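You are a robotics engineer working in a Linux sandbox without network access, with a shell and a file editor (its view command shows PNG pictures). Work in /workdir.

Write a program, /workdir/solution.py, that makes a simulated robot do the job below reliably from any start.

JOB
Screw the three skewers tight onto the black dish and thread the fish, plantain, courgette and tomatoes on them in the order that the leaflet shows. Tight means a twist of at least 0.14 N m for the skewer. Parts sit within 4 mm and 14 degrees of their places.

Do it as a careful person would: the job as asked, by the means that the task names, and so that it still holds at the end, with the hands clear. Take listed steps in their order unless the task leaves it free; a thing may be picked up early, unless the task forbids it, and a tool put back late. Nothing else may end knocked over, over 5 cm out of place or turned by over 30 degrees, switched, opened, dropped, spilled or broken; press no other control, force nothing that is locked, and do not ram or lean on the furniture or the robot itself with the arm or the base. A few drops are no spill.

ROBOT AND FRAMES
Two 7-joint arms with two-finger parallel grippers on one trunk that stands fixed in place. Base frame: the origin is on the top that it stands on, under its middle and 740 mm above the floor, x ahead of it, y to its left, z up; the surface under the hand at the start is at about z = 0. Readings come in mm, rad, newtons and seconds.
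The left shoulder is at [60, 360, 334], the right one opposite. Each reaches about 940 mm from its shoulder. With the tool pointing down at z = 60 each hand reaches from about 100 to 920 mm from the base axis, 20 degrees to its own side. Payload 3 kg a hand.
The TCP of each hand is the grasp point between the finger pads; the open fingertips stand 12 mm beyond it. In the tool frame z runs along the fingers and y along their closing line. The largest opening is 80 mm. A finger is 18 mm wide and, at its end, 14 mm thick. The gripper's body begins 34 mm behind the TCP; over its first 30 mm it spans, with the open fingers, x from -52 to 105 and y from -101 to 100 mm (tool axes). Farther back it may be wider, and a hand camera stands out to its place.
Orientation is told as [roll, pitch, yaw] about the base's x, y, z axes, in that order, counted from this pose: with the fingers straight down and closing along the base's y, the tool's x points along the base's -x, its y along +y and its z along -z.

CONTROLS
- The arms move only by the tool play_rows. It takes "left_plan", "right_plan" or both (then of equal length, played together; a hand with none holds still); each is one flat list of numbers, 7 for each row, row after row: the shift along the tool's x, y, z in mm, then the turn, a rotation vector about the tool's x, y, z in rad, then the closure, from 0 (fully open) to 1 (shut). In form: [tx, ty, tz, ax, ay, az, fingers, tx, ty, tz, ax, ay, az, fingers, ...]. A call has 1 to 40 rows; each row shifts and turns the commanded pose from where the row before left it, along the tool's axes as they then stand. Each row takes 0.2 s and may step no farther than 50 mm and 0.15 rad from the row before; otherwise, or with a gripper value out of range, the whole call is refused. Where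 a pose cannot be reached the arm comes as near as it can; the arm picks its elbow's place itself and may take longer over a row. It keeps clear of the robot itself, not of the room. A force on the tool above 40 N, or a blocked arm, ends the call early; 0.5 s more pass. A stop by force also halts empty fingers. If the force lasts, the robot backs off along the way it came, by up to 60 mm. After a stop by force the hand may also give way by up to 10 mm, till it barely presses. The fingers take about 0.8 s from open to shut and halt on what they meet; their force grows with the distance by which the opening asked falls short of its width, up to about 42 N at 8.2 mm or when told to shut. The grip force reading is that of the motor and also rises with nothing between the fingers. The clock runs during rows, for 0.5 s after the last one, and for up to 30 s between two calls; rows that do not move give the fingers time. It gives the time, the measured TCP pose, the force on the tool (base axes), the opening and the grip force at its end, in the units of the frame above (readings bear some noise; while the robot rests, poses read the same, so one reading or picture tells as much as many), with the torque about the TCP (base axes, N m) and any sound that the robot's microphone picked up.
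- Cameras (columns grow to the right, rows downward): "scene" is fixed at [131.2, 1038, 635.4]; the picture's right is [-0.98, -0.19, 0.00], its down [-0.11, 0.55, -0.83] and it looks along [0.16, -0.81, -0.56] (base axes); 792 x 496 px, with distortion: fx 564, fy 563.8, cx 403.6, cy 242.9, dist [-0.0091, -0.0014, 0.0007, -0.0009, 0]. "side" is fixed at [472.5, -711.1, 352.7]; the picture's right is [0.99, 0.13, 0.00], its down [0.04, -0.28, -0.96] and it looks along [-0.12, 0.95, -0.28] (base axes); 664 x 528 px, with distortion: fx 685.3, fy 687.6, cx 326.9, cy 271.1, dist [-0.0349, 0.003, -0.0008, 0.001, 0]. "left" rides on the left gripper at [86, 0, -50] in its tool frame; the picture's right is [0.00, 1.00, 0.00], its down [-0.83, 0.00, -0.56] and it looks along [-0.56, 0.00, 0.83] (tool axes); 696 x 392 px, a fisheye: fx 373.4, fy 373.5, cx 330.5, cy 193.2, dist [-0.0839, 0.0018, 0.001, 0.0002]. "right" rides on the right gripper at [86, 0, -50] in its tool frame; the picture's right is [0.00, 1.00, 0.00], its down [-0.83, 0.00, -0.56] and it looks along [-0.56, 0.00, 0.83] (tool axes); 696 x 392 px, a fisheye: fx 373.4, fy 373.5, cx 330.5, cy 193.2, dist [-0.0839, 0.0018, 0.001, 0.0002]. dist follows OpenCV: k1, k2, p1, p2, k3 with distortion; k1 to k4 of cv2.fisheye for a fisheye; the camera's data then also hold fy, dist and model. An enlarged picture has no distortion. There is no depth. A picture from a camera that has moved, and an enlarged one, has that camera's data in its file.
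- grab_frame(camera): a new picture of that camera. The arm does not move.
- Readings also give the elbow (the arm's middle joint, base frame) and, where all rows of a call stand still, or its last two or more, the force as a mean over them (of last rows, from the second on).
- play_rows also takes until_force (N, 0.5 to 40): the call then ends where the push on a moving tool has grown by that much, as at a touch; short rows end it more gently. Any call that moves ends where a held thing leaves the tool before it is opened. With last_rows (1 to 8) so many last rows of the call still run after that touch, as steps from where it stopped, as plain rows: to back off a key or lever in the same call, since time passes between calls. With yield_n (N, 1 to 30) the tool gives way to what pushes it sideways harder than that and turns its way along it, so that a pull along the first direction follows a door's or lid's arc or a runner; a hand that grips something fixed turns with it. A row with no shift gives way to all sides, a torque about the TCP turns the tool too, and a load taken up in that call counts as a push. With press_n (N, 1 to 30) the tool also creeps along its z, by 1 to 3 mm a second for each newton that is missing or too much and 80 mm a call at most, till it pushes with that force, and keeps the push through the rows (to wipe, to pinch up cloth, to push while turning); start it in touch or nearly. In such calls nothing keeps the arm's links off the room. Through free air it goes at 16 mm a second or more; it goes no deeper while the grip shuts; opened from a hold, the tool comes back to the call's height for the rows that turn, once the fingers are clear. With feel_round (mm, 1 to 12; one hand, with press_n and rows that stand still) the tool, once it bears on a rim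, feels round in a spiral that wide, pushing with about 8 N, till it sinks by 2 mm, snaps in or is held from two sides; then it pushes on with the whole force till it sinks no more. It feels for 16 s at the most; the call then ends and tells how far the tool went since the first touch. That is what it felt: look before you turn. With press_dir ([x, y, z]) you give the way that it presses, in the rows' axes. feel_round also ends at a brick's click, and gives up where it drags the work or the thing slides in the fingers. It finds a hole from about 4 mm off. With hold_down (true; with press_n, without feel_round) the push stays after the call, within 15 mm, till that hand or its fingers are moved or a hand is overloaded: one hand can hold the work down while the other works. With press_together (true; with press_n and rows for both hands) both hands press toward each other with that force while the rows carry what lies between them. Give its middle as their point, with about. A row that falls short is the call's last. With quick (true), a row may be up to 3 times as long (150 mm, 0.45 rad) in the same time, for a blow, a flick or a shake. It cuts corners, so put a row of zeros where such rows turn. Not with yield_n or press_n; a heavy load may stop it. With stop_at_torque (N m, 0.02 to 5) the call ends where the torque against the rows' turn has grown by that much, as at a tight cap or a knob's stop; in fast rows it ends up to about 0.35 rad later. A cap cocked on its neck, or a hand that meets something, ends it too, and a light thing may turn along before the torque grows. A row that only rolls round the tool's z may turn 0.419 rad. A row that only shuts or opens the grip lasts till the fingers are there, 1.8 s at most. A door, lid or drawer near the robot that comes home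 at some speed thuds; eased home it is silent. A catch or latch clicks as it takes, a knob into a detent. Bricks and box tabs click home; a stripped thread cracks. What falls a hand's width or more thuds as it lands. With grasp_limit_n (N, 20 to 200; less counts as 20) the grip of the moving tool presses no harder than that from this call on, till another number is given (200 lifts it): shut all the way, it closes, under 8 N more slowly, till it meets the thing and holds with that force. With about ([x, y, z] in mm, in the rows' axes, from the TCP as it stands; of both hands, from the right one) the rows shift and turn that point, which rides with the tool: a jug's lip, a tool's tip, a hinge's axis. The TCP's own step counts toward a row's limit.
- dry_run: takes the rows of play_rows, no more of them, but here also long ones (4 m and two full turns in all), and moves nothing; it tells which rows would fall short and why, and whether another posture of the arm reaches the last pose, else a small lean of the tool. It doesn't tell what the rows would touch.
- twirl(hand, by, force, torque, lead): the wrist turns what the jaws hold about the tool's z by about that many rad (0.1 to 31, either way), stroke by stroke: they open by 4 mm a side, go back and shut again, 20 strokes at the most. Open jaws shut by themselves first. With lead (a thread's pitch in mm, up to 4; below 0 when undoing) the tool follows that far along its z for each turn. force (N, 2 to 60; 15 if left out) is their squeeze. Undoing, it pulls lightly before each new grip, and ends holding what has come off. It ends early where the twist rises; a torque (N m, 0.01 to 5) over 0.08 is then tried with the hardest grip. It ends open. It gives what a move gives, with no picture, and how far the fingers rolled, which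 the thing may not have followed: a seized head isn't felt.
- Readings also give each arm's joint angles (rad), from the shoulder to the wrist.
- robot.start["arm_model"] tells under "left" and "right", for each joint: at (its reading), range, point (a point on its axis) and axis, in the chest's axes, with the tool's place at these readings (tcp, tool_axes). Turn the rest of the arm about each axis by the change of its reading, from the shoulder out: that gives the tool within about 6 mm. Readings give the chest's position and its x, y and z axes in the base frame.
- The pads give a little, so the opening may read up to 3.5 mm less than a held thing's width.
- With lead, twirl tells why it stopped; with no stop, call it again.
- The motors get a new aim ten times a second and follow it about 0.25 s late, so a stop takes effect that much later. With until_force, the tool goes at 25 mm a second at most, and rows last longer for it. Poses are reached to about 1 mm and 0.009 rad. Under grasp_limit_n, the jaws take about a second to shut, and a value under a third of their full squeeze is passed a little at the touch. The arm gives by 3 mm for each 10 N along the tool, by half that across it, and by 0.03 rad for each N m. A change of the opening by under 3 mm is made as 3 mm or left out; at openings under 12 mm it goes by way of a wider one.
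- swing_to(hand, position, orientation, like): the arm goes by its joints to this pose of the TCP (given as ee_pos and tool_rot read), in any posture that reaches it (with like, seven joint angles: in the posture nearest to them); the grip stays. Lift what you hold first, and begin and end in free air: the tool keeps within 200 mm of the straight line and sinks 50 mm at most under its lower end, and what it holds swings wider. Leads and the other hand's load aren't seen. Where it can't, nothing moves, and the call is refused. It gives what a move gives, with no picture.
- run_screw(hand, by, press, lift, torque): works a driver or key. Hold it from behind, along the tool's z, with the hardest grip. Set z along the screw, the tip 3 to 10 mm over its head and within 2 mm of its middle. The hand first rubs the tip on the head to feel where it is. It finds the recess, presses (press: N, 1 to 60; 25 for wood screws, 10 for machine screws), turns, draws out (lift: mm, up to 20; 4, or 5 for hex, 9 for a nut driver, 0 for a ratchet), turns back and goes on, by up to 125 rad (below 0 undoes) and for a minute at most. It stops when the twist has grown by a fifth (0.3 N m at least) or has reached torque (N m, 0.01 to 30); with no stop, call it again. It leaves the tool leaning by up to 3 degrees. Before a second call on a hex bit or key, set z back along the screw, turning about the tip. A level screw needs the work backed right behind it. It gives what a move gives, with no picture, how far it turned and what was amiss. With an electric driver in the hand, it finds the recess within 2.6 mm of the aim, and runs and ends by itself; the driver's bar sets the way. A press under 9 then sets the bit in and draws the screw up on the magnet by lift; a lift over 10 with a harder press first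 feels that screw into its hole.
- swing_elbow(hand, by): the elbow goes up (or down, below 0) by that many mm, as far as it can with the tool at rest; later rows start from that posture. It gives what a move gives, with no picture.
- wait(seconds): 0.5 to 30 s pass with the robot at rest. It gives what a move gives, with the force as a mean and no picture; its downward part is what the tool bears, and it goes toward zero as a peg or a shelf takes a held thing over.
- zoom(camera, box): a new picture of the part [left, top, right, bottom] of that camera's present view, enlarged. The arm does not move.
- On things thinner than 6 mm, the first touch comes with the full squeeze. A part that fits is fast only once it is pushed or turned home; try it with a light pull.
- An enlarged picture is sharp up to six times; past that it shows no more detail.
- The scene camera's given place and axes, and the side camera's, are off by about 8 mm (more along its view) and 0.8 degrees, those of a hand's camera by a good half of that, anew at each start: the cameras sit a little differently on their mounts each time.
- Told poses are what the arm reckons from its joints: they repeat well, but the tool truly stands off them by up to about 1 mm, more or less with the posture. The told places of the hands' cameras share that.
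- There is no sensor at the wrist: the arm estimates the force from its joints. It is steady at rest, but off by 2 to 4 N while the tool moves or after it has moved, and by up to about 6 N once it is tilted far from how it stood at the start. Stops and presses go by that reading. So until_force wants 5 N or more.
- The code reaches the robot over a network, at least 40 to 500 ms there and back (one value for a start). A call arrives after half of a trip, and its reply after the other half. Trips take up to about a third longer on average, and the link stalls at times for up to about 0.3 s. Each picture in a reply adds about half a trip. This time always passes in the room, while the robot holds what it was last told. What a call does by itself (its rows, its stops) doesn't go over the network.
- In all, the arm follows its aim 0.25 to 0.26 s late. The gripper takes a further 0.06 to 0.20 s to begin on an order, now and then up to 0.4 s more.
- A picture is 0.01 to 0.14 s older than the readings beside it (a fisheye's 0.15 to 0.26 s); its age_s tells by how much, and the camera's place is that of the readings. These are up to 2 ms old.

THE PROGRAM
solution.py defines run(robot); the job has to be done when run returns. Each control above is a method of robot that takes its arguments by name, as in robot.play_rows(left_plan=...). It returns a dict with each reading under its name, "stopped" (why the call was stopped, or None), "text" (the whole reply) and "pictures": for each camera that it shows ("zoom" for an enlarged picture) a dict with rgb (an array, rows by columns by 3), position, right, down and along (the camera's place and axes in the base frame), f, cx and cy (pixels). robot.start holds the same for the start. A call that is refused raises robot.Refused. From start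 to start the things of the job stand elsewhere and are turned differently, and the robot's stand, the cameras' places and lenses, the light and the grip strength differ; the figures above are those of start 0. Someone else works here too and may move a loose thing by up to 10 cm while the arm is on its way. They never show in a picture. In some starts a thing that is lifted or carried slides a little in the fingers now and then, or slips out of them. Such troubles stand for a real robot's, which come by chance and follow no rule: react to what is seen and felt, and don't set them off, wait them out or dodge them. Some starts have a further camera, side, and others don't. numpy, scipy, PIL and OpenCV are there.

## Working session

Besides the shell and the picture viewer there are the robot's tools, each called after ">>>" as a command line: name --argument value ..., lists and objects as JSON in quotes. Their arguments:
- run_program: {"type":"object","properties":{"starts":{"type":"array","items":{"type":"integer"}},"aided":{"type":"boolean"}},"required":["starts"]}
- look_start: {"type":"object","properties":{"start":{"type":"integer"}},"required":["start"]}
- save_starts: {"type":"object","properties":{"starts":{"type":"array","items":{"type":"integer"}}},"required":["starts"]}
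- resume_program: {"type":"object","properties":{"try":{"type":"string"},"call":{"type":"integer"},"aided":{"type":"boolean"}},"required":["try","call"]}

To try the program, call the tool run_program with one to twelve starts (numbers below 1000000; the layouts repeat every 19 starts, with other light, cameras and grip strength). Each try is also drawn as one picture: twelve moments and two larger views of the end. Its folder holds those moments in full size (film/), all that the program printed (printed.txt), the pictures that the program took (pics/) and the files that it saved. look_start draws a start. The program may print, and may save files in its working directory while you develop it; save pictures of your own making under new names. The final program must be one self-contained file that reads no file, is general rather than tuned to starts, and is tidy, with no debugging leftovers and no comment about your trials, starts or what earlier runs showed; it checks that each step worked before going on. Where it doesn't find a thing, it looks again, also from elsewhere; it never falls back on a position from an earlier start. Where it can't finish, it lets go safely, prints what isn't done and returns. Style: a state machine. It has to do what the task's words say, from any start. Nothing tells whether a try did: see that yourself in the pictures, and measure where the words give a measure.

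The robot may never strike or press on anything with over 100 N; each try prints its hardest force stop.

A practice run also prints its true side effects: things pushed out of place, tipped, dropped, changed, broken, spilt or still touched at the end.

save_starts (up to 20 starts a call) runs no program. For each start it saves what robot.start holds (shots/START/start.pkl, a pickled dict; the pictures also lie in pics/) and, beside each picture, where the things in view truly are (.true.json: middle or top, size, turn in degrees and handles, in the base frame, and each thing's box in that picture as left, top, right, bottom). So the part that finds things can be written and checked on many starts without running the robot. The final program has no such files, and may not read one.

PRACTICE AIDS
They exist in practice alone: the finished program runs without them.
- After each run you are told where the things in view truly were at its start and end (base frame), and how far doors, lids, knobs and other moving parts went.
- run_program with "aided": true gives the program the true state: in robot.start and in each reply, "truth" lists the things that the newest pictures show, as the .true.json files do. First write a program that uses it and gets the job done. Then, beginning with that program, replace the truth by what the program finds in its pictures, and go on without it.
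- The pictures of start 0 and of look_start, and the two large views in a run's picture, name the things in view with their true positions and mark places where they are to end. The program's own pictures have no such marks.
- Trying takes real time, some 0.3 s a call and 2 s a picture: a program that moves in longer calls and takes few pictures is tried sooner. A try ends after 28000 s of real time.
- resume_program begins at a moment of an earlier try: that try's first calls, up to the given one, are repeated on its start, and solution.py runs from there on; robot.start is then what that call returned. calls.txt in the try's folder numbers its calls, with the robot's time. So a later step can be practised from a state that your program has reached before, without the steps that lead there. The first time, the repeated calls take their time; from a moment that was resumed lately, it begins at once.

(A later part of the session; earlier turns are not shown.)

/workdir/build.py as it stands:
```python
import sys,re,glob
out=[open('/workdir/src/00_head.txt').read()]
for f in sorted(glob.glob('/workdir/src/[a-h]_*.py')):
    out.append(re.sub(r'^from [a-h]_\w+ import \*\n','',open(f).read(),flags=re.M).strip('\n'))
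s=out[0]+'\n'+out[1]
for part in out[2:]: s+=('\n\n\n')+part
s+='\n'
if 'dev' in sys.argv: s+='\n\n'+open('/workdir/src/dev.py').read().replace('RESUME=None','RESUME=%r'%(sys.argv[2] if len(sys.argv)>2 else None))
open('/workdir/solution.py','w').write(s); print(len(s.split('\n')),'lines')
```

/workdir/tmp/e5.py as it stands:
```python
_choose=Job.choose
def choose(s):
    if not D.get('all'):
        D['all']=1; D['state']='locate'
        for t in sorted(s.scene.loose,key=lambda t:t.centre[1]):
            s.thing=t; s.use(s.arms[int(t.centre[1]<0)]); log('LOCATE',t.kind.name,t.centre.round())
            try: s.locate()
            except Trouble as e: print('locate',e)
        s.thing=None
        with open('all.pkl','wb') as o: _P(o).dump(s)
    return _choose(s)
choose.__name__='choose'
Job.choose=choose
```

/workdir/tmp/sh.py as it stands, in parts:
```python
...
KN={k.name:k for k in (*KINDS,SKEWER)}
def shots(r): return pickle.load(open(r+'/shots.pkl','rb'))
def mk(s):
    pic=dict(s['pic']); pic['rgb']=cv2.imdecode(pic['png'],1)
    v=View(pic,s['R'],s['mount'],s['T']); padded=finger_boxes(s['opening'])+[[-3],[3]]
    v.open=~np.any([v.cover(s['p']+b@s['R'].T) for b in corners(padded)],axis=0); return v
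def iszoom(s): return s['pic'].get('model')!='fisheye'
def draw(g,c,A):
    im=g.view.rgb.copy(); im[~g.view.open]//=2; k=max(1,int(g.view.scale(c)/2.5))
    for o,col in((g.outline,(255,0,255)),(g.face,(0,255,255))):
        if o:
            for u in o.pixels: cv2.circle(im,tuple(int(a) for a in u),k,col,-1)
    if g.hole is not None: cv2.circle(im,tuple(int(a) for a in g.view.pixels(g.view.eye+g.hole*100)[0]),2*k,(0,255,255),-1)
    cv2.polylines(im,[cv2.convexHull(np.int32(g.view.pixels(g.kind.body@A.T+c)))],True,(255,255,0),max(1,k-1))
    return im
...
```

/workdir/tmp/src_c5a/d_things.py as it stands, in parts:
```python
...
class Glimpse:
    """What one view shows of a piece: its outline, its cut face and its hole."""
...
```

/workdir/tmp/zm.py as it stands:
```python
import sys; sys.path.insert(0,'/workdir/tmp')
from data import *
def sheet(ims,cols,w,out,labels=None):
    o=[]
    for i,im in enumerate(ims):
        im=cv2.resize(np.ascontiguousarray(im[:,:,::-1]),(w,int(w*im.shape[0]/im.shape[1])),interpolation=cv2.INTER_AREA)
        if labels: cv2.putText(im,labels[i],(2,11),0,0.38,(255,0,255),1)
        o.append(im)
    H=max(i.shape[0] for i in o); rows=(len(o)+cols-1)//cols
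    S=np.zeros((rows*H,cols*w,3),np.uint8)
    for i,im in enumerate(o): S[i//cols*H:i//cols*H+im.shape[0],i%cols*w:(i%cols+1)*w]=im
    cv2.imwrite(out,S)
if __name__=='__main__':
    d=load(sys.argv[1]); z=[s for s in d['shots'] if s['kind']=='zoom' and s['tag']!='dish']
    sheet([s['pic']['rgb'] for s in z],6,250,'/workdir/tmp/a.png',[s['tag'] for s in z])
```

>>> run_program --starts '[23,24,25,28]' --aided true

```text
start 23: the program crashed; ended at 116 s after 63 calls; force stops 0; side effects: none; picture: runs/032_start23/film.png
truly, at the start (base frame, mm): skewer dish middle [191.0, 86.0, 15.0], turned -3.0 degrees; plantain slice middle [206.0, 261.0, 11.0], turned -108.0 degrees; fish chunk middle [321.0, 277.0, 25.0], turned -85.0 degrees; courgette slice middle [273.0, -341.0, 9.0], turned 156.0 degrees; cherry tomato middle [192.0, -48.0, 14.0], turned 111.0 degrees; courgette slice middle [404.0, -11.0, 9.0], turned 3.0 degrees; cherry tomato middle [408.0, -198.0, 26.0], turned -86.0 degrees; plantain slice middle [406.0, 186.0, 11.0], turned 122.0 degrees; fish chunk middle [425.0, 430.0, 25.0], turned 82.0 degrees; fish chunk middle [502.0, 139.0, 13.0], turned -41.0 degrees; courgette slice middle [463.0, 68.0, 9.0], turned -133.0 degrees; cherry tomato middle [397.0, 74.0, 14.0], turned 87.0 degrees; plantain slice middle [320.0, 508.0, 11.0], turned -162.0 degrees; skewer middle [368.0, -241.0, 85.0], turned -99.0 degrees; skewer middle [442.0, -253.0, 85.0], turned -99.0 degrees; skewer middle [516.0, -266.0, 85.0], turned -99.0 degrees
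truly, at the end (base frame, mm): skewer dish middle [191.0, 86.0, 15.0], turned -3.0 degrees; plantain slice middle [206.0, 261.0, 11.0], turned -108.0 degrees; fish chunk middle [321.0, 277.0, 25.0], turned -85.0 degrees; courgette slice middle [273.0, -341.0, 9.0], turned 156.0 degrees; cherry tomato middle [192.0, -48.0, 14.0], turned 111.0 degrees; courgette slice middle [404.0, -11.0, 9.0], turned 3.0 degrees; cherry tomato middle [408.0, -198.0, 26.0], turned -86.0 degrees; plantain slice middle [406.0, 186.0, 11.0], turned 122.0 degrees; fish chunk middle [425.0, 430.0, 25.0], turned 82.0 degrees; fish chunk middle [502.0, 139.0, 13.0], turned -41.0 degrees; courgette slice middle [463.0, 68.0, 9.0], turned -133.0 degrees; cherry tomato middle [397.0, 74.0, 14.0], turned 87.0 degrees; plantain slice middle [320.0, 508.0, 11.0], turned -162.0 degrees; skewer middle [368.0, -241.0, 85.0], turned -99.0 degrees; skewer middle [442.0, -253.0, 85.0], turned -99.0 degrees; skewer middle [516.0, -266.0, 85.0], turned -99.0 degrees
Traceback (most recent call last):
  File "solution.py", line 1786, in run
    D['job']=job; job.run(getattr(job,state))
                  ~~~~~~~^^^^^^^^^^^^^^^^^^^^
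  File "solution.py", line 1154, in run
    state = state()
  File "solution.py", line 1794, in choose
    try: s.locate()
         ~~~~~~~~^^
  File "solution.py", line 1773, in g
    print('== #%d t=%.0f cpu=%.0f %s %s %s'%(D['n'],D['time'],_t.process_time(),name,s.arm.side,(s.thing.kind.name,s.thing.centre.round(),s.post.index) if s.thing else ''),flush=True)
                                                                                                                                          ^^^^^^^^^^^^
AttributeError: 'NoneType' object has no attribute 'index'

start 24: the program crashed; ended at 104 s after 67 calls; force stops 0; side effects: none; picture: runs/032_start24/film.png
truly, at the start (base frame, mm): skewer dish middle [355.0, -88.0, 15.0], turned -90.0 degrees; plantain slice middle [472.0, -51.0, 11.0], turned 41.0 degrees; fish chunk middle [351.0, 92.0, 25.0], turned -95.0 degrees; courgette slice middle [367.0, -531.0, 9.0], turned -162.0 degrees; cherry tomato middle [293.0, -543.0, 14.0], turned -179.0 degrees; courgette slice middle [527.0, -394.0, 9.0], turned 77.0 degrees; cherry tomato middle [230.0, -99.0, 14.0], turned 108.0 degrees; plantain slice middle [418.0, 186.0, 23.0], turned -83.0 degrees; fish chunk middle [208.0, 12.0, 13.0], turned -125.0 degrees; fish chunk middle [184.0, 196.0, 13.0], turned -36.0 degrees; courgette slice middle [344.0, -362.0, 21.0], turned 139.0 degrees; cherry tomato middle [461.0, -129.0, 14.0], turned 134.0 degrees; plantain slice middle [435.0, 308.0, 11.0], turned 174.0 degrees; skewer middle [269.0, -424.0, 85.0], turned -88.0 degrees; skewer middle [344.0, -422.0, 85.0], turned -88.0 degrees; skewer middle [419.0, -420.0, 85.0], turned -88.0 degrees
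truly, at the end (base frame, mm): skewer dish middle [355.0, -88.0, 15.0], turned -90.0 degrees; plantain slice middle [472.0, -51.0, 11.0], turned 41.0 degrees; fish chunk middle [351.0, 92.0, 25.0], turned -95.0 degrees; courgette slice middle [367.0, -531.0, 9.0], turned -162.0 degrees; cherry tomato middle [293.0, -543.0, 14.0], turned -179.0 degrees; courgette slice middle [527.0, -394.0, 9.0], turned 77.0 degrees; cherry tomato middle [230.0, -99.0, 14.0], turned 108.0 degrees; plantain slice middle [418.0, 186.0, 23.0], turned -83.0 degrees; fish chunk middle [208.0, 12.0, 13.0], turned -125.0 degrees; fish chunk middle [184.0, 196.0, 13.0], turned -36.0 degrees; courgette slice middle [344.0, -362.0, 21.0], turned 139.0 degrees; cherry tomato middle [461.0, -129.0, 14.0], turned 134.0 degrees; plantain slice middle [435.0, 308.0, 11.0], turned 174.0 degrees; skewer middle [269.0, -424.0, 85.0], turned -88.0 degrees; skewer middle [344.0, -422.0, 85.0], turned -88.0 degrees; skewer middle [419.0, -420.0, 85.0], turned -88.0 degrees
Traceback (most recent call last):
  File "solution.py", line 1786, in run
    D['job']=job; job.run(getattr(job,state))
                  ~~~~~~~^^^^^^^^^^^^^^^^^^^^
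  File "solution.py", line 1154, in run
    state = state()
  File "solution.py", line 1794, in choose
    try: s.locate()
         ~~~~~~~~^^
  File "solution.py", line 1773, in g
    print('== #%d t=%.0f cpu=%.0f %s %s %s'%(D['n'],D['time'],_t.process_time(),name,s.arm.side,(s.thing.kind.name,s.thing.centre.round(),s.post.index) if s.thing else ''),flush=True)
                                                                                                                                          ^^^^^^^^^^^^
AttributeError: 'NoneType' object has no attribute 'index'

start 25: the program crashed; ended at 103 s after 67 calls; force stops 0; side effects: none; picture: runs/032_start25/film.png
truly, at the start (base frame, mm): skewer dish middle [278.0, -83.0, 15.0], turned 177.0 degrees; plantain slice middle [417.0, 225.0, 23.0], turned -132.0 degrees; fish chunk middle [468.0, 39.0, 25.0], turned -69.0 degrees; courgette slice middle [519.0, -301.0, 9.0], turned 133.0 degrees; cherry tomato middle [233.0, -215.0, 14.0], turned 10.0 degrees; courgette slice middle [440.0, -214.0, 9.0], turned 68.0 degrees; cherry tomato middle [386.0, -516.0, 14.0], turned 58.0 degrees; plantain slice middle [527.0, -83.0, 11.0], turned 78.0 degrees; fish chunk middle [197.0, 50.0, 13.0], turned 9.0 degrees; fish chunk middle [188.0, 225.0, 13.0], turned -12.0 degrees; courgette slice middle [218.0, -485.0, 15.0], turned 12.0 degrees; cherry tomato middle [381.0, -370.0, 26.0], turned 104.0 degrees; plantain slice middle [203.0, 157.0, 11.0], turned 32.0 degrees; skewer middle [280.0, -445.0, 85.0], turned -90.0 degrees; skewer middle [355.0, -445.0, 85.0], turned -90.0 degrees; skewer middle [430.0, -445.0, 85.0], turned -90.0 degrees
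truly, at the end (base frame, mm): skewer dish middle [278.0, -83.0, 15.0], turned 177.0 degrees; plantain slice middle [417.0, 225.0, 23.0], turned -132.0 degrees; fish chunk middle [468.0, 39.0, 25.0], turned -69.0 degrees; courgette slice middle [519.0, -301.0, 9.0], turned 133.0 degrees; cherry tomato middle [233.0, -215.0, 14.0], turned 10.0 degrees; courgette slice middle [440.0, -214.0, 9.0], turned 68.0 degrees; cherry tomato middle [386.0, -516.0, 14.0], turned 58.0 degrees; plantain slice middle [527.0, -83.0, 11.0], turned 78.0 degrees; fish chunk middle [197.0, 50.0, 13.0], turned 9.0 degrees; fish chunk middle [188.0, 225.0, 13.0], turned -12.0 degrees; courgette slice middle [218.0, -485.0, 15.0], turned 12.0 degrees; cherry tomato middle [381.0, -370.0, 26.0], turned 104.0 degrees; plantain slice middle [203.0, 157.0, 11.0], turned 32.0 degrees; skewer middle [280.0, -445.0, 85.0], turned -90.0 degrees; skewer middle [355.0, -445.0, 85.0], turned -90.0 degrees; skewer middle [430.0, -445.0, 85.0], turned -90.0 degrees
Traceback (most recent call last):
  File "solution.py", line 1786, in run
    D['job']=job; job.run(getattr(job,state))
                  ~~~~~~~^^^^^^^^^^^^^^^^^^^^
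  File "solution.py", line 1154, in run
    state = state()
  File "solution.py", line 1794, in choose
    try: s.locate()
         ~~~~~~~~^^
  File "solution.py", line 1773, in g
    print('== #%d t=%.0f cpu=%.0f %s %s %s'%(D['n'],D['time'],_t.process_time(),name,s.arm.side,(s.thing.kind.name,s.thing.centre.round(),s.post.index) if s.thing else ''),flush=True)
                                                                                                                                          ^^^^^^^^^^^^
AttributeError: 'NoneType' object has no attribute 'index'

start 28: the program crashed; ended at 104 s after 66 calls; force stops 0; side effects: none; picture: runs/032_start28/film.png
truly, at the start (base frame, mm): skewer dish middle [306.0, 3.0, 15.0], turned -83.0 degrees; plantain slice middle [266.0, 293.0, 23.0], turned 100.0 degrees; fish chunk middle [257.0, 420.0, 19.0], turned -37.0 degrees; courgette slice middle [183.0, -84.0, 9.0], turned -11.0 degrees; cherry tomato middle [443.0, 1.0, 14.0], turned -127.0 degrees; courgette slice middle [507.0, -379.0, 9.0], turned -89.0 degrees; cherry tomato middle [294.0, -276.0, 26.0], turned 167.0 degrees; plantain slice middle [431.0, 443.0, 18.0], turned -26.0 degrees; fish chunk middle [440.0, 267.0, 25.0], turned 147.0 degrees; fish chunk middle [432.0, 193.0, 13.0], turned 49.0 degrees; courgette slice middle [224.0, -263.0, 9.0], turned 76.0 degrees; cherry tomato middle [322.0, -429.0, 14.0], turned 82.0 degrees; plantain slice middle [202.0, 229.0, 11.0], turned 23.0 degrees; skewer middle [295.0, -326.0, 85.0], turned -90.0 degrees; skewer middle [370.0, -326.0, 85.0], turned -90.0 degrees; skewer middle [445.0, -327.0, 85.0], turned -90.0 degrees
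truly, at the end (base frame, mm): skewer dish middle [306.0, 3.0, 15.0], turned -83.0 degrees; plantain slice middle [266.0, 293.0, 23.0], turned 100.0 degrees; fish chunk middle [257.0, 420.0, 19.0], turned -37.0 degrees; courgette slice middle [183.0, -84.0, 9.0], turned -11.0 degrees; cherry tomato middle [443.0, 1.0, 14.0], turned -127.0 degrees; courgette slice middle [507.0, -379.0, 9.0], turned -89.0 degrees; cherry tomato middle [294.0, -276.0, 26.0], turned 167.0 degrees; plantain slice middle [431.0, 443.0, 18.0], turned -26.0 degrees; fish chunk middle [440.0, 267.0, 25.0], turned 147.0 degrees; fish chunk middle [432.0, 193.0, 13.0], turned 49.0 degrees; courgette slice middle [224.0, -263.0, 9.0], turned 76.0 degrees; cherry tomato middle [322.0, -429.0, 14.0], turned 82.0 degrees; plantain slice middle [202.0, 229.0, 11.0], turned 23.0 degrees; skewer middle [295.0, -326.0, 85.0], turned -90.0 degrees; skewer middle [370.0, -326.0, 85.0], turned -90.0 degrees; skewer middle [445.0, -327.0, 85.0], turned -90.0 degrees
Traceback (most recent call last):
  File "solution.py", line 1786, in run
    D['job']=job; job.run(getattr(job,state))
                  ~~~~~~~^^^^^^^^^^^^^^^^^^^^
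  File "solution.py", line 1154, in run
    state = state()
  File "solution.py", line 1794, in choose
    try: s.locate()
         ~~~~~~~~^^
  File "solution.py", line 1773, in g
    print('== #%d t=%.0f cpu=%.0f %s %s %s'%(D['n'],D['time'],_t.process_time(),name,s.arm.side,(s.thing.kind.name,s.thing.centre.round(),s.post.index) if s.thing else ''),flush=True)
                                                                                                                                          ^^^^^^^^^^^^
AttributeError: 'NoneType' object has no attribute 'index'
```

```bash
cd /workdir; sed -i "s/D\['all'\]=1; D/s.post=s.scene.posts[1]; D['all']=1; D/" tmp/e5.py; grep -h "calibrated\|^   \[(" runs/032_*/log.txt | cut -c1-330; python build.py dev; cat tmp/e5.py >> solution.py
```

```text
   calibrated right [-0.01 -2.56  8.74] [ 0.14 -0.31  0.31] swell -0.75 [178.33  84.97   6.24] [([191.0, 86.0, 15.0], -3.0)]
   calibrated left [-2.48  2.33 -2.08] [-0.63  0.16  0.08] swell -0.58 [178.44  85.73   6.24] [([191.0, 86.0, 15.0], -3.0)]
   [('skew', 366, -242), ('skew', 439, -253), ('skew', 513, -266), ('fish', 426, 428), ('fish', 319, 278), ('fish', 500, 138), ('plan', 405, 185), ('plan', 319, 506), ('plan', 205, 259), ('cour', 402, -14), ('cour', 461, 68), ('cour', 280, -342), ('toma', 396, 74), ('toma', 407, -200), ('toma', 193, -51)]
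   calibrated right [-0.58 -2.41  2.11] [-0.24 -0.27  0.15] swell -0.36 [354.36 -75.45   4.72] [([355.0, -88.0, 15.0], -90.0)]
   calibrated left [-2.21  2.2   1.92] [0.22 0.17 0.45] swell -0.41 [354.99 -75.27   4.72] [([355.0, -88.0, 15.0], -90.0)]
   [('skew', 343, -423), ('skew', 417, -420), ('skew', 269, -425), ('fish', 350, 90), ('fish', 209, 13), ('fish', 184, 196), ('plan', 471, -50), ('plan', 418, 187), ('plan', 434, 308), ('cour', 343, -360), ('cour', 525, -394), ('cour', 366, -531), ('toma', 459, -129), ('toma', 232, -100), ('toma', 294, -542)]
   calibrated right [-1.99 -3.74  4.86] [ 0.21 -0.11 -0.18] swell -0.76 [290.19 -84.31   3.09] [([278.0, -83.0, 15.0], 177.0)]
   calibrated left [-4.84  1.    3.52] [-0.09  0.15 -0.2 ] swell -1.30 [289.97 -83.94   3.09] [([278.0, -83.0, 15.0], 177.0)]
   [('skew', 354, -447), ('skew', 429, -447), ('skew', 285, -445), ('fish', 469, 37), ('fish', 198, 50), ('fish', 188, 224), ('plan', 416, 226), ('plan', 527, -84), ('plan', 203, 156), ('cour', 439, -215), ('cour', 517, -301), ('cour', 214, -487), ('toma', 380, -370), ('toma', 385, -517), ('toma', 234, -216)]
   calibrated right [1.02 4.98 4.35] [ 0.67 -0.09 -0.05] swell -0.55 [303.92  14.84   4.83] [([306.0, 3.0, 15.0], -83.0)]
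   calibrated left [ 1.49 -5.08 -3.75] [-0.31  0.03 -0.42] swell -0.40 [304.64  14.46   4.83] [([306.0, 3.0, 15.0], -83.0)]
   [('skew', 370, -327), ('skew', 444, -328), ('skew', 295, -327), ('fish', 432, 192), ('fish', 441, 268), ('fish', 257, 419), ('plan', 274, 295), ('plan', 430, 446), ('plan', 203, 228), ('cour', 505, -380), ('cour', 184, -85), ('cour', 224, -263), ('toma', 442, 2), ('toma', 322, -429), ('toma', 293, -277)]
1788 lines
```

>>> run_program --starts '[23,24,25,28]' --aided true

```text
start 23: the program ran to its end; ended at 1246 s after 653 calls; force stops 0; side effects: none; picture: runs/033_start23/film.png
truly, at the start (base frame, mm): skewer dish middle [191.0, 86.0, 15.0], turned -3.0 degrees; plantain slice middle [206.0, 261.0, 11.0], turned -108.0 degrees; fish chunk middle [321.0, 277.0, 25.0], turned -85.0 degrees; courgette slice middle [273.0, -341.0, 9.0], turned 156.0 degrees; cherry tomato middle [192.0, -48.0, 14.0], turned 111.0 degrees; courgette slice middle [404.0, -11.0, 9.0], turned 3.0 degrees; cherry tomato middle [408.0, -198.0, 26.0], turned -86.0 degrees; plantain slice middle [406.0, 186.0, 11.0], turned 122.0 degrees; fish chunk middle [425.0, 430.0, 25.0], turned 82.0 degrees; fish chunk middle [502.0, 139.0, 13.0], turned -41.0 degrees; courgette slice middle [463.0, 68.0, 9.0], turned -133.0 degrees; cherry tomato middle [397.0, 74.0, 14.0], turned 87.0 degrees; plantain slice middle [320.0, 508.0, 11.0], turned -162.0 degrees; skewer middle [368.0, -241.0, 85.0], turned -99.0 degrees; skewer middle [442.0, -253.0, 85.0], turned -99.0 degrees; skewer middle [516.0, -266.0, 85.0], turned -99.0 degrees
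truly, at the end (base frame, mm): skewer dish middle [193.0, 85.0, 15.0], turned -2.0 degrees; plantain slice middle [206.0, 261.0, 11.0], turned -108.0 degrees; fish chunk middle [321.0, 277.0, 25.0], turned -85.0 degrees; courgette slice middle [273.0, -341.0, 9.0], turned 156.0 degrees; cherry tomato middle [192.0, -48.0, 14.0], turned 111.0 degrees; courgette slice middle [404.0, -11.0, 9.0], turned 3.0 degrees; cherry tomato middle [408.0, -198.0, 26.0], turned -86.0 degrees; plantain slice middle [406.0, 186.0, 11.0], turned 122.0 degrees; fish chunk middle [425.0, 430.0, 25.0], turned 82.0 degrees; fish chunk middle [502.0, 139.0, 13.0], turned -41.0 degrees; courgette slice middle [463.0, 68.0, 9.0], turned -133.0 degrees; cherry tomato middle [397.0, 74.0, 14.0], turned 87.0 degrees; plantain slice middle [320.0, 508.0, 11.0], turned -162.0 degrees; skewer middle [368.0, -241.0, 85.0], turned -99.0 degrees; skewer middle [181.0, 86.0, 91.0], turned -42.0 degrees; skewer middle [106.0, 89.0, 91.0], turned -41.0 degrees
tighten: there is no way to the skewer
tighten: there is no way to the skewer
tighten: there is no way to the skewer
tighten: there is no way to the skewer
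tighten: there is no way to the skewer
tighten: there is no way to the skewer
tighten: there is no way to the skewer
tighten: there is no way to the skewer
tighten: there is no way to the skewer
tighten: there is no way to the skewer
tighten: there is no way to the skewer
tighten: there is no way to the skewer
tighten: there is no way to the skewer
tighten: there is no way to the skewer
Not done: skewer 1 is not screwed tight.
Not done: skewer 1 lacks plantain, fish, courgette, tomato.
Not done: skewer 2 lacks courgette, tomato, plantain, fish.
Not done: skewer 3 is not screwed tight.
Not done: skewer 3 lacks fish, courgette, tomato, plantain.

start 24: the program ran to its end; ended at 1725 s after 1107 calls; force stops 0; side effects: none; picture: runs/033_start24/film.png
truly, at the start (base frame, mm): skewer dish middle [355.0, -88.0, 15.0], turned -90.0 degrees; plantain slice middle [472.0, -51.0, 11.0], turned 41.0 degrees; fish chunk middle [351.0, 92.0, 25.0], turned -95.0 degrees; courgette slice middle [367.0, -531.0, 9.0], turned -162.0 degrees; cherry tomato middle [293.0, -543.0, 14.0], turned -179.0 degrees; courgette slice middle [527.0, -394.0, 9.0], turned 77.0 degrees; cherry tomato middle [230.0, -99.0, 14.0], turned 108.0 degrees; plantain slice middle [418.0, 186.0, 23.0], turned -83.0 degrees; fish chunk middle [208.0, 12.0, 13.0], turned -125.0 degrees; fish chunk middle [184.0, 196.0, 13.0], turned -36.0 degrees; courgette slice middle [344.0, -362.0, 21.0], turned 139.0 degrees; cherry tomato middle [461.0, -129.0, 14.0], turned 134.0 degrees; plantain slice middle [435.0, 308.0, 11.0], turned 174.0 degrees; skewer middle [269.0, -424.0, 85.0], turned -88.0 degrees; skewer middle [344.0, -422.0, 85.0], turned -88.0 degrees; skewer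 middle [419.0, -420.0, 85.0], turned -88.0 degrees
truly, at the end (base frame, mm): skewer dish middle [355.0, -87.0, 15.0], turned -90.0 degrees; plantain slice middle [355.0, 0.0, 47.0], turned 54.0 degrees; fish chunk middle [354.0, -150.0, 49.0], turned -92.0 degrees; courgette slice middle [355.0, -150.0, 70.0], turned -101.0 degrees; cherry tomato middle [356.0, 0.0, 113.0], turned -94.0 degrees; courgette slice middle [355.0, -75.0, 45.0], turned 130.0 degrees; cherry tomato middle [355.0, -75.0, 67.0], turned 93.0 degrees; plantain slice middle [356.0, -75.0, 92.0], turned -92.0 degrees; fish chunk middle [356.0, 1.0, 70.0], turned -85.0 degrees; fish chunk middle [355.0, -74.0, 115.0], turned -93.0 degrees; courgette slice middle [356.0, 0.0, 91.0], turned -178.0 degrees; cherry tomato middle [354.0, -150.0, 92.0], turned 142.0 degrees; plantain slice middle [355.0, -149.0, 117.0], turned -17.0 degrees; skewer middle [354.0, -150.0, 91.0], turned -75.0 degrees; skewer middle [355.0, 0.0, 91.0], turned -30.0 degrees; skewer middle [355.0, -75.0, 91.0], turned -31.0 degrees

start 25: the program ran to its end; ended at 2903 s after 1844 calls; force stops 0; side effects: none; picture: runs/033_start25/film.png
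truly, at the start (base frame, mm): skewer dish middle [278.0, -83.0, 15.0], turned 177.0 degrees; plantain slice middle [417.0, 225.0, 23.0], turned -132.0 degrees; fish chunk middle [468.0, 39.0, 25.0], turned -69.0 degrees; courgette slice middle [519.0, -301.0, 9.0], turned 133.0 degrees; cherry tomato middle [233.0, -215.0, 14.0], turned 10.0 degrees; courgette slice middle [440.0, -214.0, 9.0], turned 68.0 degrees; cherry tomato middle [386.0, -516.0, 14.0], turned 58.0 degrees; plantain slice middle [527.0, -83.0, 11.0], turned 78.0 degrees; fish chunk middle [197.0, 50.0, 13.0], turned 9.0 degrees; fish chunk middle [188.0, 225.0, 13.0], turned -12.0 degrees; courgette slice middle [218.0, -485.0, 15.0], turned 12.0 degrees; cherry tomato middle [381.0, -370.0, 26.0], turned 104.0 degrees; plantain slice middle [203.0, 157.0, 11.0], turned 32.0 degrees; skewer middle [280.0, -445.0, 85.0], turned -90.0 degrees; skewer middle [355.0, -445.0, 85.0], turned -90.0 degrees; skewer middle [430.0, -445.0, 85.0], turned -90.0 degrees
truly, at the end (base frame, mm): skewer dish middle [279.0, -83.0, 15.0], turned 177.0 degrees; plantain slice middle [366.0, -89.0, 47.0], turned 106.0 degrees; fish chunk middle [216.0, -79.0, 49.0], turned -178.0 degrees; courgette slice middle [216.0, -79.0, 70.0], turned -1.0 degrees; cherry tomato middle [291.0, -85.0, 67.0], turned 57.0 degrees; courgette slice middle [292.0, -84.0, 45.0], turned 54.0 degrees; cherry tomato middle [386.0, -516.0, 14.0], turned 58.0 degrees; plantain slice middle [527.0, -83.0, 11.0], turned 78.0 degrees; fish chunk middle [227.0, 223.0, 18.0], turned 100.0 degrees; fish chunk middle [188.0, 225.0, 13.0], turned -12.0 degrees; courgette slice middle [218.0, -486.0, 15.0], turned 11.0 degrees; cherry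 tomato middle [381.0, -371.0, 26.0], turned 104.0 degrees; plantain slice middle [203.0, 157.0, 11.0], turned 32.0 degrees; skewer middle [217.0, -80.0, 91.0], turned 10.0 degrees; skewer middle [366.0, -88.0, 91.0], turned -36.0 degrees; skewer middle [291.0, -84.0, 91.0], turned -2.0 degrees
set_down: stopped in row 1 (right hand): the held thing left the tool; the commanded pose is now the measured one
set_down: stopped (left hand): the held thing left the tool; the commanded pose is now the measured one
locate: the fish is not where it was
locate: the fish is not where it was
locate: the fish is not where it was
locate: the fish is not where it was
locate: the fish is not where it was
Not done: skewer 1 lacks fish, courgette, tomato.
Not done: skewer 2 lacks plantain, fish.
Not done: skewer 3 lacks tomato, plantain.

start 28: the program ran to its end; ended at 1498 s after 958 calls; force stops 0; side effects: none; picture: runs/033_start28/film.png
truly, at the start (base frame, mm): skewer dish middle [306.0, 3.0, 15.0], turned -83.0 degrees; plantain slice middle [266.0, 293.0, 23.0], turned 100.0 degrees; fish chunk middle [257.0, 420.0, 19.0], turned -37.0 degrees; courgette slice middle [183.0, -84.0, 9.0], turned -11.0 degrees; cherry tomato middle [443.0, 1.0, 14.0], turned -127.0 degrees; courgette slice middle [507.0, -379.0, 9.0], turned -89.0 degrees; cherry tomato middle [294.0, -276.0, 26.0], turned 167.0 degrees; plantain slice middle [431.0, 443.0, 18.0], turned -26.0 degrees; fish chunk middle [440.0, 267.0, 25.0], turned 147.0 degrees; fish chunk middle [432.0, 193.0, 13.0], turned 49.0 degrees; courgette slice middle [224.0, -263.0, 9.0], turned 76.0 degrees; cherry tomato middle [322.0, -429.0, 14.0], turned 82.0 degrees; plantain slice middle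 [202.0, 229.0, 11.0], turned 23.0 degrees; skewer middle [295.0, -326.0, 85.0], turned -90.0 degrees; skewer middle [370.0, -326.0, 85.0], turned -90.0 degrees; skewer middle [445.0, -327.0, 85.0], turned -90.0 degrees
truly, at the end (base frame, mm): skewer dish middle [305.0, 2.0, 15.0], turned -84.0 degrees; plantain slice middle [266.0, 293.0, 23.0], turned 100.0 degrees; fish chunk middle [257.0, 420.0, 19.0], turned -37.0 degrees; courgette slice middle [183.0, -84.0, 9.0], turned -11.0 degrees; cherry tomato middle [443.0, 1.0, 14.0], turned -127.0 degrees; courgette slice middle [507.0, -379.0, 9.0], turned -89.0 degrees; cherry tomato middle [294.0, -276.0, 26.0], turned 167.0 degrees; plantain slice middle [431.0, 443.0, 18.0], turned -26.0 degrees; fish chunk middle [440.0, 267.0, 25.0], turned 147.0 degrees; fish chunk middle [432.0, 193.0, 13.0], turned 49.0 degrees; courgette slice middle [224.0, -263.0, 9.0], turned 76.0 degrees; cherry tomato middle [322.0, -429.0, 14.0], turned 82.0 degrees; plantain slice middle [202.0, 229.0, 11.0], turned 23.0 degrees; skewer middle [296.0, 89.0, 91.0], turned 82.0 degrees; skewer middle [439.0, -261.0, 20.0], turned -42.0 degrees; skewer middle [304.0, 14.0, 91.0], turned -72.0 degrees
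carry: stopped (right hand): the held thing left the tool; the commanded pose is now the measured one
locate: the skewer is not where it was
locate: the skewer is not where it was
locate: the skewer is not where it was
locate: the skewer is not where it was
locate: the skewer is not where it was
locate: the skewer is not where it was
locate: the skewer is not where it was
locate: the skewer is not where it was
locate: the skewer is not where it was
locate: the skewer is not where it was
locate: the skewer is not where it was
locate: the skewer is not where it was
locate: the skewer is not where it was
Not done: skewer 1 lacks plantain, fish, courgette, tomato.
Not done: skewer 2 lacks courgette, tomato, plantain, fish.
Not done: skewer 3 is not screwed tight.
Not done: skewer 3 lacks fish, courgette, tomato, plantain.
```

```bash
cd /workdir; for r in 23 24 25 28; do cp runs/033_start$r/all.pkl tmp/lay/$((r%19)).pkl; done; grep -n "left the tool" runs/033_*/log.txt | cut -c1-220; grep "^== " runs/033_start25/log.txt | grep -v "choose" | awk '{printf "%s %s %s %s| ", $2,$5,substr($6,1,1),substr($7,3,4)}' | cut -c900-5000
```

```text
runs/033_start25/log.txt:420:   #801 play_rows {'until_force': 6} [463.5, -28.6, 50.8] F [1.4, -1.0, -0.5] Tz 0.08 op 19.0 0.1 stopped in row 4 (right hand): the held thing left the tool; the commanded pose is now the me
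runs/033_start25/log.txt:792:   #1444 play_rows {} [464.2, -27.3, 213.1] F [1.6, -1.1, 0.4] Tz 0.01 op 7.1 0.1 stopped in row 1 (right hand): the held thing left the tool; the commanded pose is now the measured one heard
runs/033_start25/log.txt:793:set_down: stopped in row 1 (right hand): the held thing left the tool; the commanded pose is now the measured one
runs/033_start25/log.txt:824:   #1517 swing_to {} [347.2, 282.5, 398.7] F [-1.4, 0.5, 0.3] Tz -0.14 op 14.3 0.0 stopped (left hand): the held thing left the tool; the commanded pose is now the measured one heard: thud
runs/033_start25/log.txt:825:set_down: stopped (left hand): the held thing left the tool; the commanded pose is now the measured one
runs/033_start28/log.txt:108:   #272 swing_to {} [376.6, -313.8, 331.1] F [-0.4, 0.7, -1.4] Tz -0.01 op 0.0 26.9 stopped (right hand): the held thing left the tool; the commanded pose is now the measured one heard: thud
runs/033_start28/log.txt:109:carry: stopped (right hand): the held thing left the tool; the commanded pose is now the measured one
hread l fish| #489 inspect l fish| #494 locate r cour| #503 pick r cour| #512 carry r cour| #513 align r cour| #519 thread r cour| #525 inspect r cour| #529 locate r fish| #538 pick r fish| #547 carry r fish| #548 align r fish| #550 set_down r fish| #556 locate r fish| #569 pick r fish| #578 carry r fish| #579 align r fish| #581 set_down r fish| #587 locate r fish| #600 pick r fish| #609 carry r fish| #610 align r fish| #612 set_down r fish| #618 locate r fish| #631 pick r fish| #640 carry r fish| #641 align r fish| #643 set_down r fish| #649 locate r fish| #662 pick r fish| #671 carry r fish| #672 align r fish| #674 set_down r fish| #680 locate r fish| #693 pick r fish| #702 carry r fish| #703 align r fish| #705 set_down r fish|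 #711 locate r fish| #724 pick r fish| #733 carry r fish| #734 align r fish| #736 set_down r fish| #742 locate r fish| #755 pick r fish| #764 carry r fish| #765 align r fish| #767 set_down r fish| #773 locate r fish| #786 pick r fish| #795 carry r fish| #796 align r fish| #798 set_down r fish| #804 locate r fish| #821 pick r fish| #830 carry r fish| #831 align r fish| #833 set_down r fish| #839 locate r fish| #852 pick r fish| #861 carry r fish| #862 align r fish| #864 set_down r fish| #870 locate r fish| #883 pick r fish| #892 carry r fish| #893 align r fish| #895 set_down r fish| #901 locate r fish| #918 pick r fish| #927 carry r fish| #928 align r fish| #930 set_down r fish| #936 locate r fish| #949 pick r fish| #958 carry r fish| #959 align r fish| #961 set_down r fish| #967 locate r fish| #980 pick r fish| #989 carry r fish| #990 align r fish| #992 set_down r fish| #998 locate r fish| #1011 pick r fish| #1020 carry r fish| #1021 align r fish| #1023 set_down r fish| #1029 locate r fish| #1046 pick r fish| #1055 carry r fish| #1056 align r fish| #1058 set_down r fish| #1064 locate r fish| #1077 pick r fish| #1086 carry r fish| #1087 align r fish| #1089 set_down r fish| #1095 locate r fish| #1108 pick r fish| #1117 carry r fish| #1118 align r fish| #1120 set_down r fish| #1126 locate r fish| #1139 pick r fish| #1148 carry r fish| #1149 align r fish| #1151 set_down r fish| #1157 locate r fish| #1170 pick r fish| #1179 carry r fish| #1180 align r fish| #1182 set_down r fish| #1188 locate r fish| #1205 pick r fish| #1214 carry r fish| #1215 align r fish| #1217 set_down r fish| #1223 locate r fish| #1240 pick r fish| #1249 carry r fish| #1250 align r fish| #1252 set_down r fish| #1258 locate r fish| #1271 pick r fish| #1280 carry r fish| #1281 align r fish| #1283 set_down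 r fish| #1289 locate r fish| #1302 pick r fish| #1311 carry r fish| #1312 align r fish| #1314 set_down r fish| #1320 locate r fish| #1337 pick r fish| #1346 carry r fish| #1347 align r fish| #1349 set_down r fish| #1355 locate r fish| #1368 pick r fish| #1377 carry r fish| #1378 align r fish| #1380 set_down r fish| #1386 locate r fish| #1399 pick r fish| #1408 carry r fish| #1409 align r fish| #1411 set_down r fish| #1417 locate r fish| #1430 pick r fish| #1439 carry r fish| #1440 align r fish| #1442 set_down r fish| #1444 recover r fish| #1447 survey r fish| #1474 locate l fish| #1482 pick l fish| #1491 carry l fish| #1491 set_down l fish| #1497 locate l fish| #1506 pick l fish| #1515 carry l fish| #1515 set_down l fish| #1517 recover l fish| #1519 survey l fish| #1545 locate r fish| #1565 recover r fish| #1566 survey r fish| #1591 locate l fish| #1603 recover l fish| #1604 survey l fish| #1629 locate r fish| #1649 recover r fish| #1650 survey r fish| #1675 locate l toma| #1683 pick l toma| #1697 carry l toma| #1698 align l toma| #1704 thread l toma| #1715 inspect l toma| #1720 locate r cour| #1728 pick r cour| #1737 carry r cour| #1738 align r cour| #1740 set_down r cour| #1746 locate r cour| #1755 pick r cour| #1764 carry r cour| #1765 align r cour| #1771 thread r cour| #1777 inspect r cour| #1781 locate r fish| #1798 recover r fish| #1799 survey r fish| #1826 locate r fish| #1842 recover r fish| #1843 finish r fish| #1844 report r fish| 
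```

```bash
cd /workdir; cat > tmp/f <<'EOF'
#!/bin/bash
# filtered log
/workdir/tmp/lg $1 $2 $3 | grep -v "^ #.*'uf': 8.* $\|^ dish\|'lim': 32\|knurl sk\|TRUTH tw" | sed -e 's/F \[[^]]*\] Tz [^ ]* //; s/\.\([], ]\)/\1/g; s/[()]//g' | cut -c1-150
EOF
chmod +x tmp/f; n=$(grep -B30 "left the tool" runs/033_start28/log.txt | grep "^== " | tail -3 | head -1 | cut -d' ' -f2 | tr -d '#'); tmp/f 033_start28 $n $((n+70)); grep "^ *fit" runs/033_start2[3458]/log.txt | awk '{gsub(/[\[\]]/," "); print}' | awk '{for(i=1;i<=NF;i++){if($i=="q")q=$(i+1); if($i=="err"){e=sqrt($(i+1)^2+$(i+2)^2+$(i+3)^2)}} if(q<0.65||e>3.2) print}' | cut -c9-170 | head -30
```

```text
== #253 t=443 locate right 'skewer', [371, -326, 30], 0
== #262 t=454 pick right 'skewer', [370, -327, 30], 0
 descent right [370 -327 133] yaw -0 lean 15 roll 0 [-26.5, 0 , 99 ], [0.26, 0 , -0.97]
 pick skewer [369.1 -326.1 30.5] d [-1.2 1.1 0 ] tilt 0 yaw 0 q 0.75 || err [-0.9 -0.1 -0.5] tilt 0 yaw -90.0
 #269 {'lim': 200} [370.0, -326.7, 132.2] op 5.0 35.3 
== #271 t=470 carry right 'skewer', [370, -327, 30], 0
 #272 swing_to {} [376.6, -313.8, 331.1] op 0.0 26.9 stopped right hand: the held thing left the tool; the commanded pose is now the measur
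carry: stopped right hand: the held thing left the tool; the commanded pose is now the measured one
== #272 t=472 recover right 'skewer', [370, -327, 30], 0
== #274 t=474 survey right 'skewer', [370, -327, 30], 0
 ['skew', 295, -326, 'skew', 392, -304, 'fish', 432, 193, 'fish', 441, 266, 'fish', 257, 419, 'plan', 431, 445, 'plan', 267, 293, 'plan', 203, 228, 'c
== #301 t=513 locate right 'skewer', [392, -304, 30], 0
locate: the skewer is not where it was
== #321 t=538 recover right 'skewer', [392, -304, 30], 0
== #322 t=540 survey right 'skewer', [392, -304, 30], 0
 ['skew', 295, -325, 'skew', 396, -302, 'fish', 441, 264, 'fish', 431, 192, 'fish', 257, 420, 'plan', 430, 447, 'plan', 265, 291, 'plan', 202, 228, 'c
_start25/log.txt:   fit 2  220.3 221.7  25.1  tilt 9 yaw 8 q 0.46 || err  -6.7 -1.3  7.1  tilt 26 yaw 100.0
_start25/log.txt:   fit 2  222.3 222.7  22.3  tilt 88 yaw -65 q 0.35 || err  -4.7 -0.3  4.3  tilt 26 yaw 100.0
_start25/log.txt:   fit 2  223.7 216.9  27.   tilt 74 yaw -88 q 0.33 || err  -3.3 -6.1  9.   tilt 26 yaw 100.0
_start25/log.txt:   fit 2  220.7 222.3  24.   tilt 7 yaw 6 q 0.38 || err  -6.3 -0.7  6.   tilt 26 yaw 100.0
_start25/log.txt:   fit 2  217.9 220.8  26.7  tilt 68 yaw -82 q 0.26 || err  -9.1 -2.2  8.7  tilt 26 yaw 100.0
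_start25/log.txt:   fit 2  216.1 218.   34.1  tilt 40 yaw -89 q 0.22 || err  -10.9  -5.   16.1  tilt 26 yaw 100.0
```

```bash
cd /workdir; tmp/f 033_start25 529 581; grep "slide" runs/033_start25/log.txt | awk '{printf "%s ",$2}'; echo; grep "slide" runs/033_start24/log.txt | awk '{printf "%s ",$2}'; echo; tmp/f 033_start25 1720 1770 | grep -v "^ fit\|lim"; cd tmp; cat > t18.py <<'EOF'
from sh import *
ims=[];lab=[]
for a in sys.argv[1:]:
    r,ns=a.split(':'); S=shots(glob.glob('/workdir/runs/'+r)[0])
    for n in map(int,ns.split(',')):
        s=min((s for s in S if s['held'] and not iszoom(s)),key=lambda s:abs(s['n']-n)); v=mk(s); k=KN[s['kind']]; c=s['p']+s['R']@s['held'][0]; A=s['R']@s['held'][1]
        g=Glimpse(v,k,c,14); ims+= [cv2.resize(x[130:392,180:480],None,fx=2,fy=2) for x in (v.rgb,draw(g,c,A))]; lab+=['%s %d'%(r,s['n']),'']
sheet(ims,4,400,'/workdir/tmp/a.png',lab)
EOF
python t18.py 033_start25:550,581,1740,1767,480 033_start24:1000
```

```text
== #529 t=941 locate right 'fish', [196, 50, 13], 0
 fit 2 [197 50.5 12.7] tilt 5 yaw 11 q 0.85 || err [-0 0.5 -0.3] tilt 0 yaw 9.0
== #538 t=950 pick right 'fish', [197, 50, 13], 0
 descent right [197 50 16] yaw 11 lean -0 roll 0 [0, 0, 3], [0, 0, -1]
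 pick fish [196.5 49.4 12.5] d [-0.5 -0.6 0 ] tilt 0 yaw 11 q 0.86 || err [-0.5 -0.6 -0.5] tilt 0 yaw 9.0
 #545 {'lim': 20} [197.0, 50.4, 15.5] op 31.3 17.5 
== #547 t=965 carry right 'fish', [197, 50, 13], 0
 descent right [364 -89 134] yaw 177 lean 0 roll 0 [0.4, 0 , 3 ], [0, 0, -1]
== #548 t=971 align right 'fish', [197, 50, 13], 0
 slide -6.7 grip 31.3 17.2 err [-0.3 -0.6 -0.3] tilt 0 yaw 175.0
== #550 t=972 set_down right 'fish', [197, 50, 13], 0
 descent right [465 -27 19] yaw 60 lean 14 roll 0 [0.4, 0 , 3 ], [0, 0, -1]
 #553 {'uf': 6} [465.0, -27.1, 18.6] op 31.3 17.3 
== #556 t=985 locate right 'fish', [464, -28, 16], 0
 fit 2 [463 -28.7 13.4] tilt 4 yaw 59 q 0.90 || err [-1 0.3 0.4] tilt 0 yaw 58.0
 fit 3 [463 -29.3 13.9] tilt 4 yaw 59 q 0.76 || err [-1 -0.3 0.9] tilt 0 yaw 58.0
== #569 t=999 pick right 'fish', [464, -29, 13], 0
 descent right [464 -29 19] yaw 58 lean 15 roll 0 [-1.6, -0 , 5.8], [0.26, -0 , -0.97]
 pick fish [463.7 -29.4 12.5] d [0.1 -0.4 0 ] tilt 0 yaw 58 q 0.84 || err [-0.3 -0.4 -0.5] tilt 0 yaw 58.0
 #576 {'lim': 20} [464.1, -29.2, 18.8] op 30.9 15.5 
== #578 t=1017 carry right 'fish', [464, -29, 13], 0
 descent right [365 -89 134] yaw 177 lean 15 roll -0 [-1.4, -0 , 6.1], [0.26, -0 , -0.97]
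== #579 t=1020 align right 'fish', [464, -29, 13], 0
 slide -6.0 grip 30.9 16.3 err [0.7 -0.1 0.4] tilt 0 yaw 176.0
== #581 t=1021 set_down right 'fish', [464, -29, 13], 0
 descent right [464 -28 19] yaw 60 lean 15 roll -0 [-1.4, -0 , 6.1], [0.26, -0 , -0.97]
 #584 {'uf': 6} [463.9, -28.5, 18.8] op 30.9 16.1 TOUCH12
-0.1 0.2 0.0 0.0 0.2 0.2 -6.7 -6.0 -6.2 -5.4 -5.6 -6.1 -6.0 -5.5 -6.9 -6.4 -7.2 -6.7 -5.5 -6.3 -6.9 -6.8 -6.6 -6.3 -6.8 -5.2 -6.3 -6.2 -5.6 -6.0 -5.4 -6.0 -5.7 -6.3 -6.2 -0.0 -0.2 -0.2 -0.3 -5.1 -0.3 -0.1 
-0.7 -0.7 0.2 -0.2 0.3 0.6 0.0 0.0 0.1 0.1 -0.0 0.5 -0.6 -0.1 0.5 0.7 0.7 0.7 -0.1 0.1 0.4 0.1 -0.1 -11.6 -0.4 -11.1 -0.9 -11.1 -0.3 -11.1 -0.6 -11.2 -0.2 -11.4 -0.3 -11.9 -0.1 -0.2 -0.3 -1.7 0.5 0.6 0.6 0.2 
== #1720 t=2732 locate right 'courgette', [517, -302, 20], 2
== #1728 t=2740 pick right 'courgette', [520, -302, 9], 2
 descent right [520 -302 18] yaw -23 lean -15 roll -0 [2.3, -0 , 8.7], [-0.26, 0 , -0.97]
 pick courgette [518 -300.9 8.5] d [-1.5 1.1 0 ] tilt 0 yaw 142 q 0.94 || err [-1 0.1 -0.5] tilt 0 yaw 133.0
== #1737 t=2756 carry right 'courgette', [519, -301, 9], 2
 descent right [218 -81 134] yaw -153 lean -15 roll 0 [2.3, -0 , 8.9], [-0.26, 0 , -0.97]
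== #1738 t=2762 align right 'courgette', [519, -301, 9], 2
 slide -5.1 grip 38.4 17.0 err [0.3 -0 5.1] tilt 4 yaw 4.0
== #1740 t=2763 set_down right 'courgette', [519, -301, 9], 2
 descent right [472 -156 18] yaw 15 lean -15 roll 0 [2.3, -0 , 8.9], [-0.26, 0 , -0.97]
 #1743 {'uf': 6} [472.5, -156.1, 23.9] op 38.4 16.8 TOUCH12
== #1746 t=2777 locate right 'courgette', [473, -156, 15], 2
== #1755 t=2786 pick right 'courgette', [474, -156, 9], 2
 descent right [474 -156 18] yaw 21 lean -15 roll -0 [2.3, -0 , 8.7], [-0.26, 0 , -0.97]
 pick courgette [472.1 -156.2 8.5] d [-1.6 -0.3 0 ] tilt 0 yaw 111 q 0.94 || err [-0.9 -0.2 -0.5] tilt 0 yaw 172.0
== #1764 t=2800 carry right 'courgette', [473, -156, 9], 2
 descent right [217 -82 134] yaw -153 lean -15 roll 0 [2.8, -0 , 8.8], [-0.26, 0 , -0.97]
== #1765 t=2805 align right 'courgette', [473, -156, 9], 2
 slide -0.3 grip 39.8 17.7 err [0.4 -0.1 -0.6] tilt 0 yaw -2.0
 slide -0.1 grip 39.8 17.2 err [-0.3 -0.5 0.2] tilt 0 yaw -2.0
```

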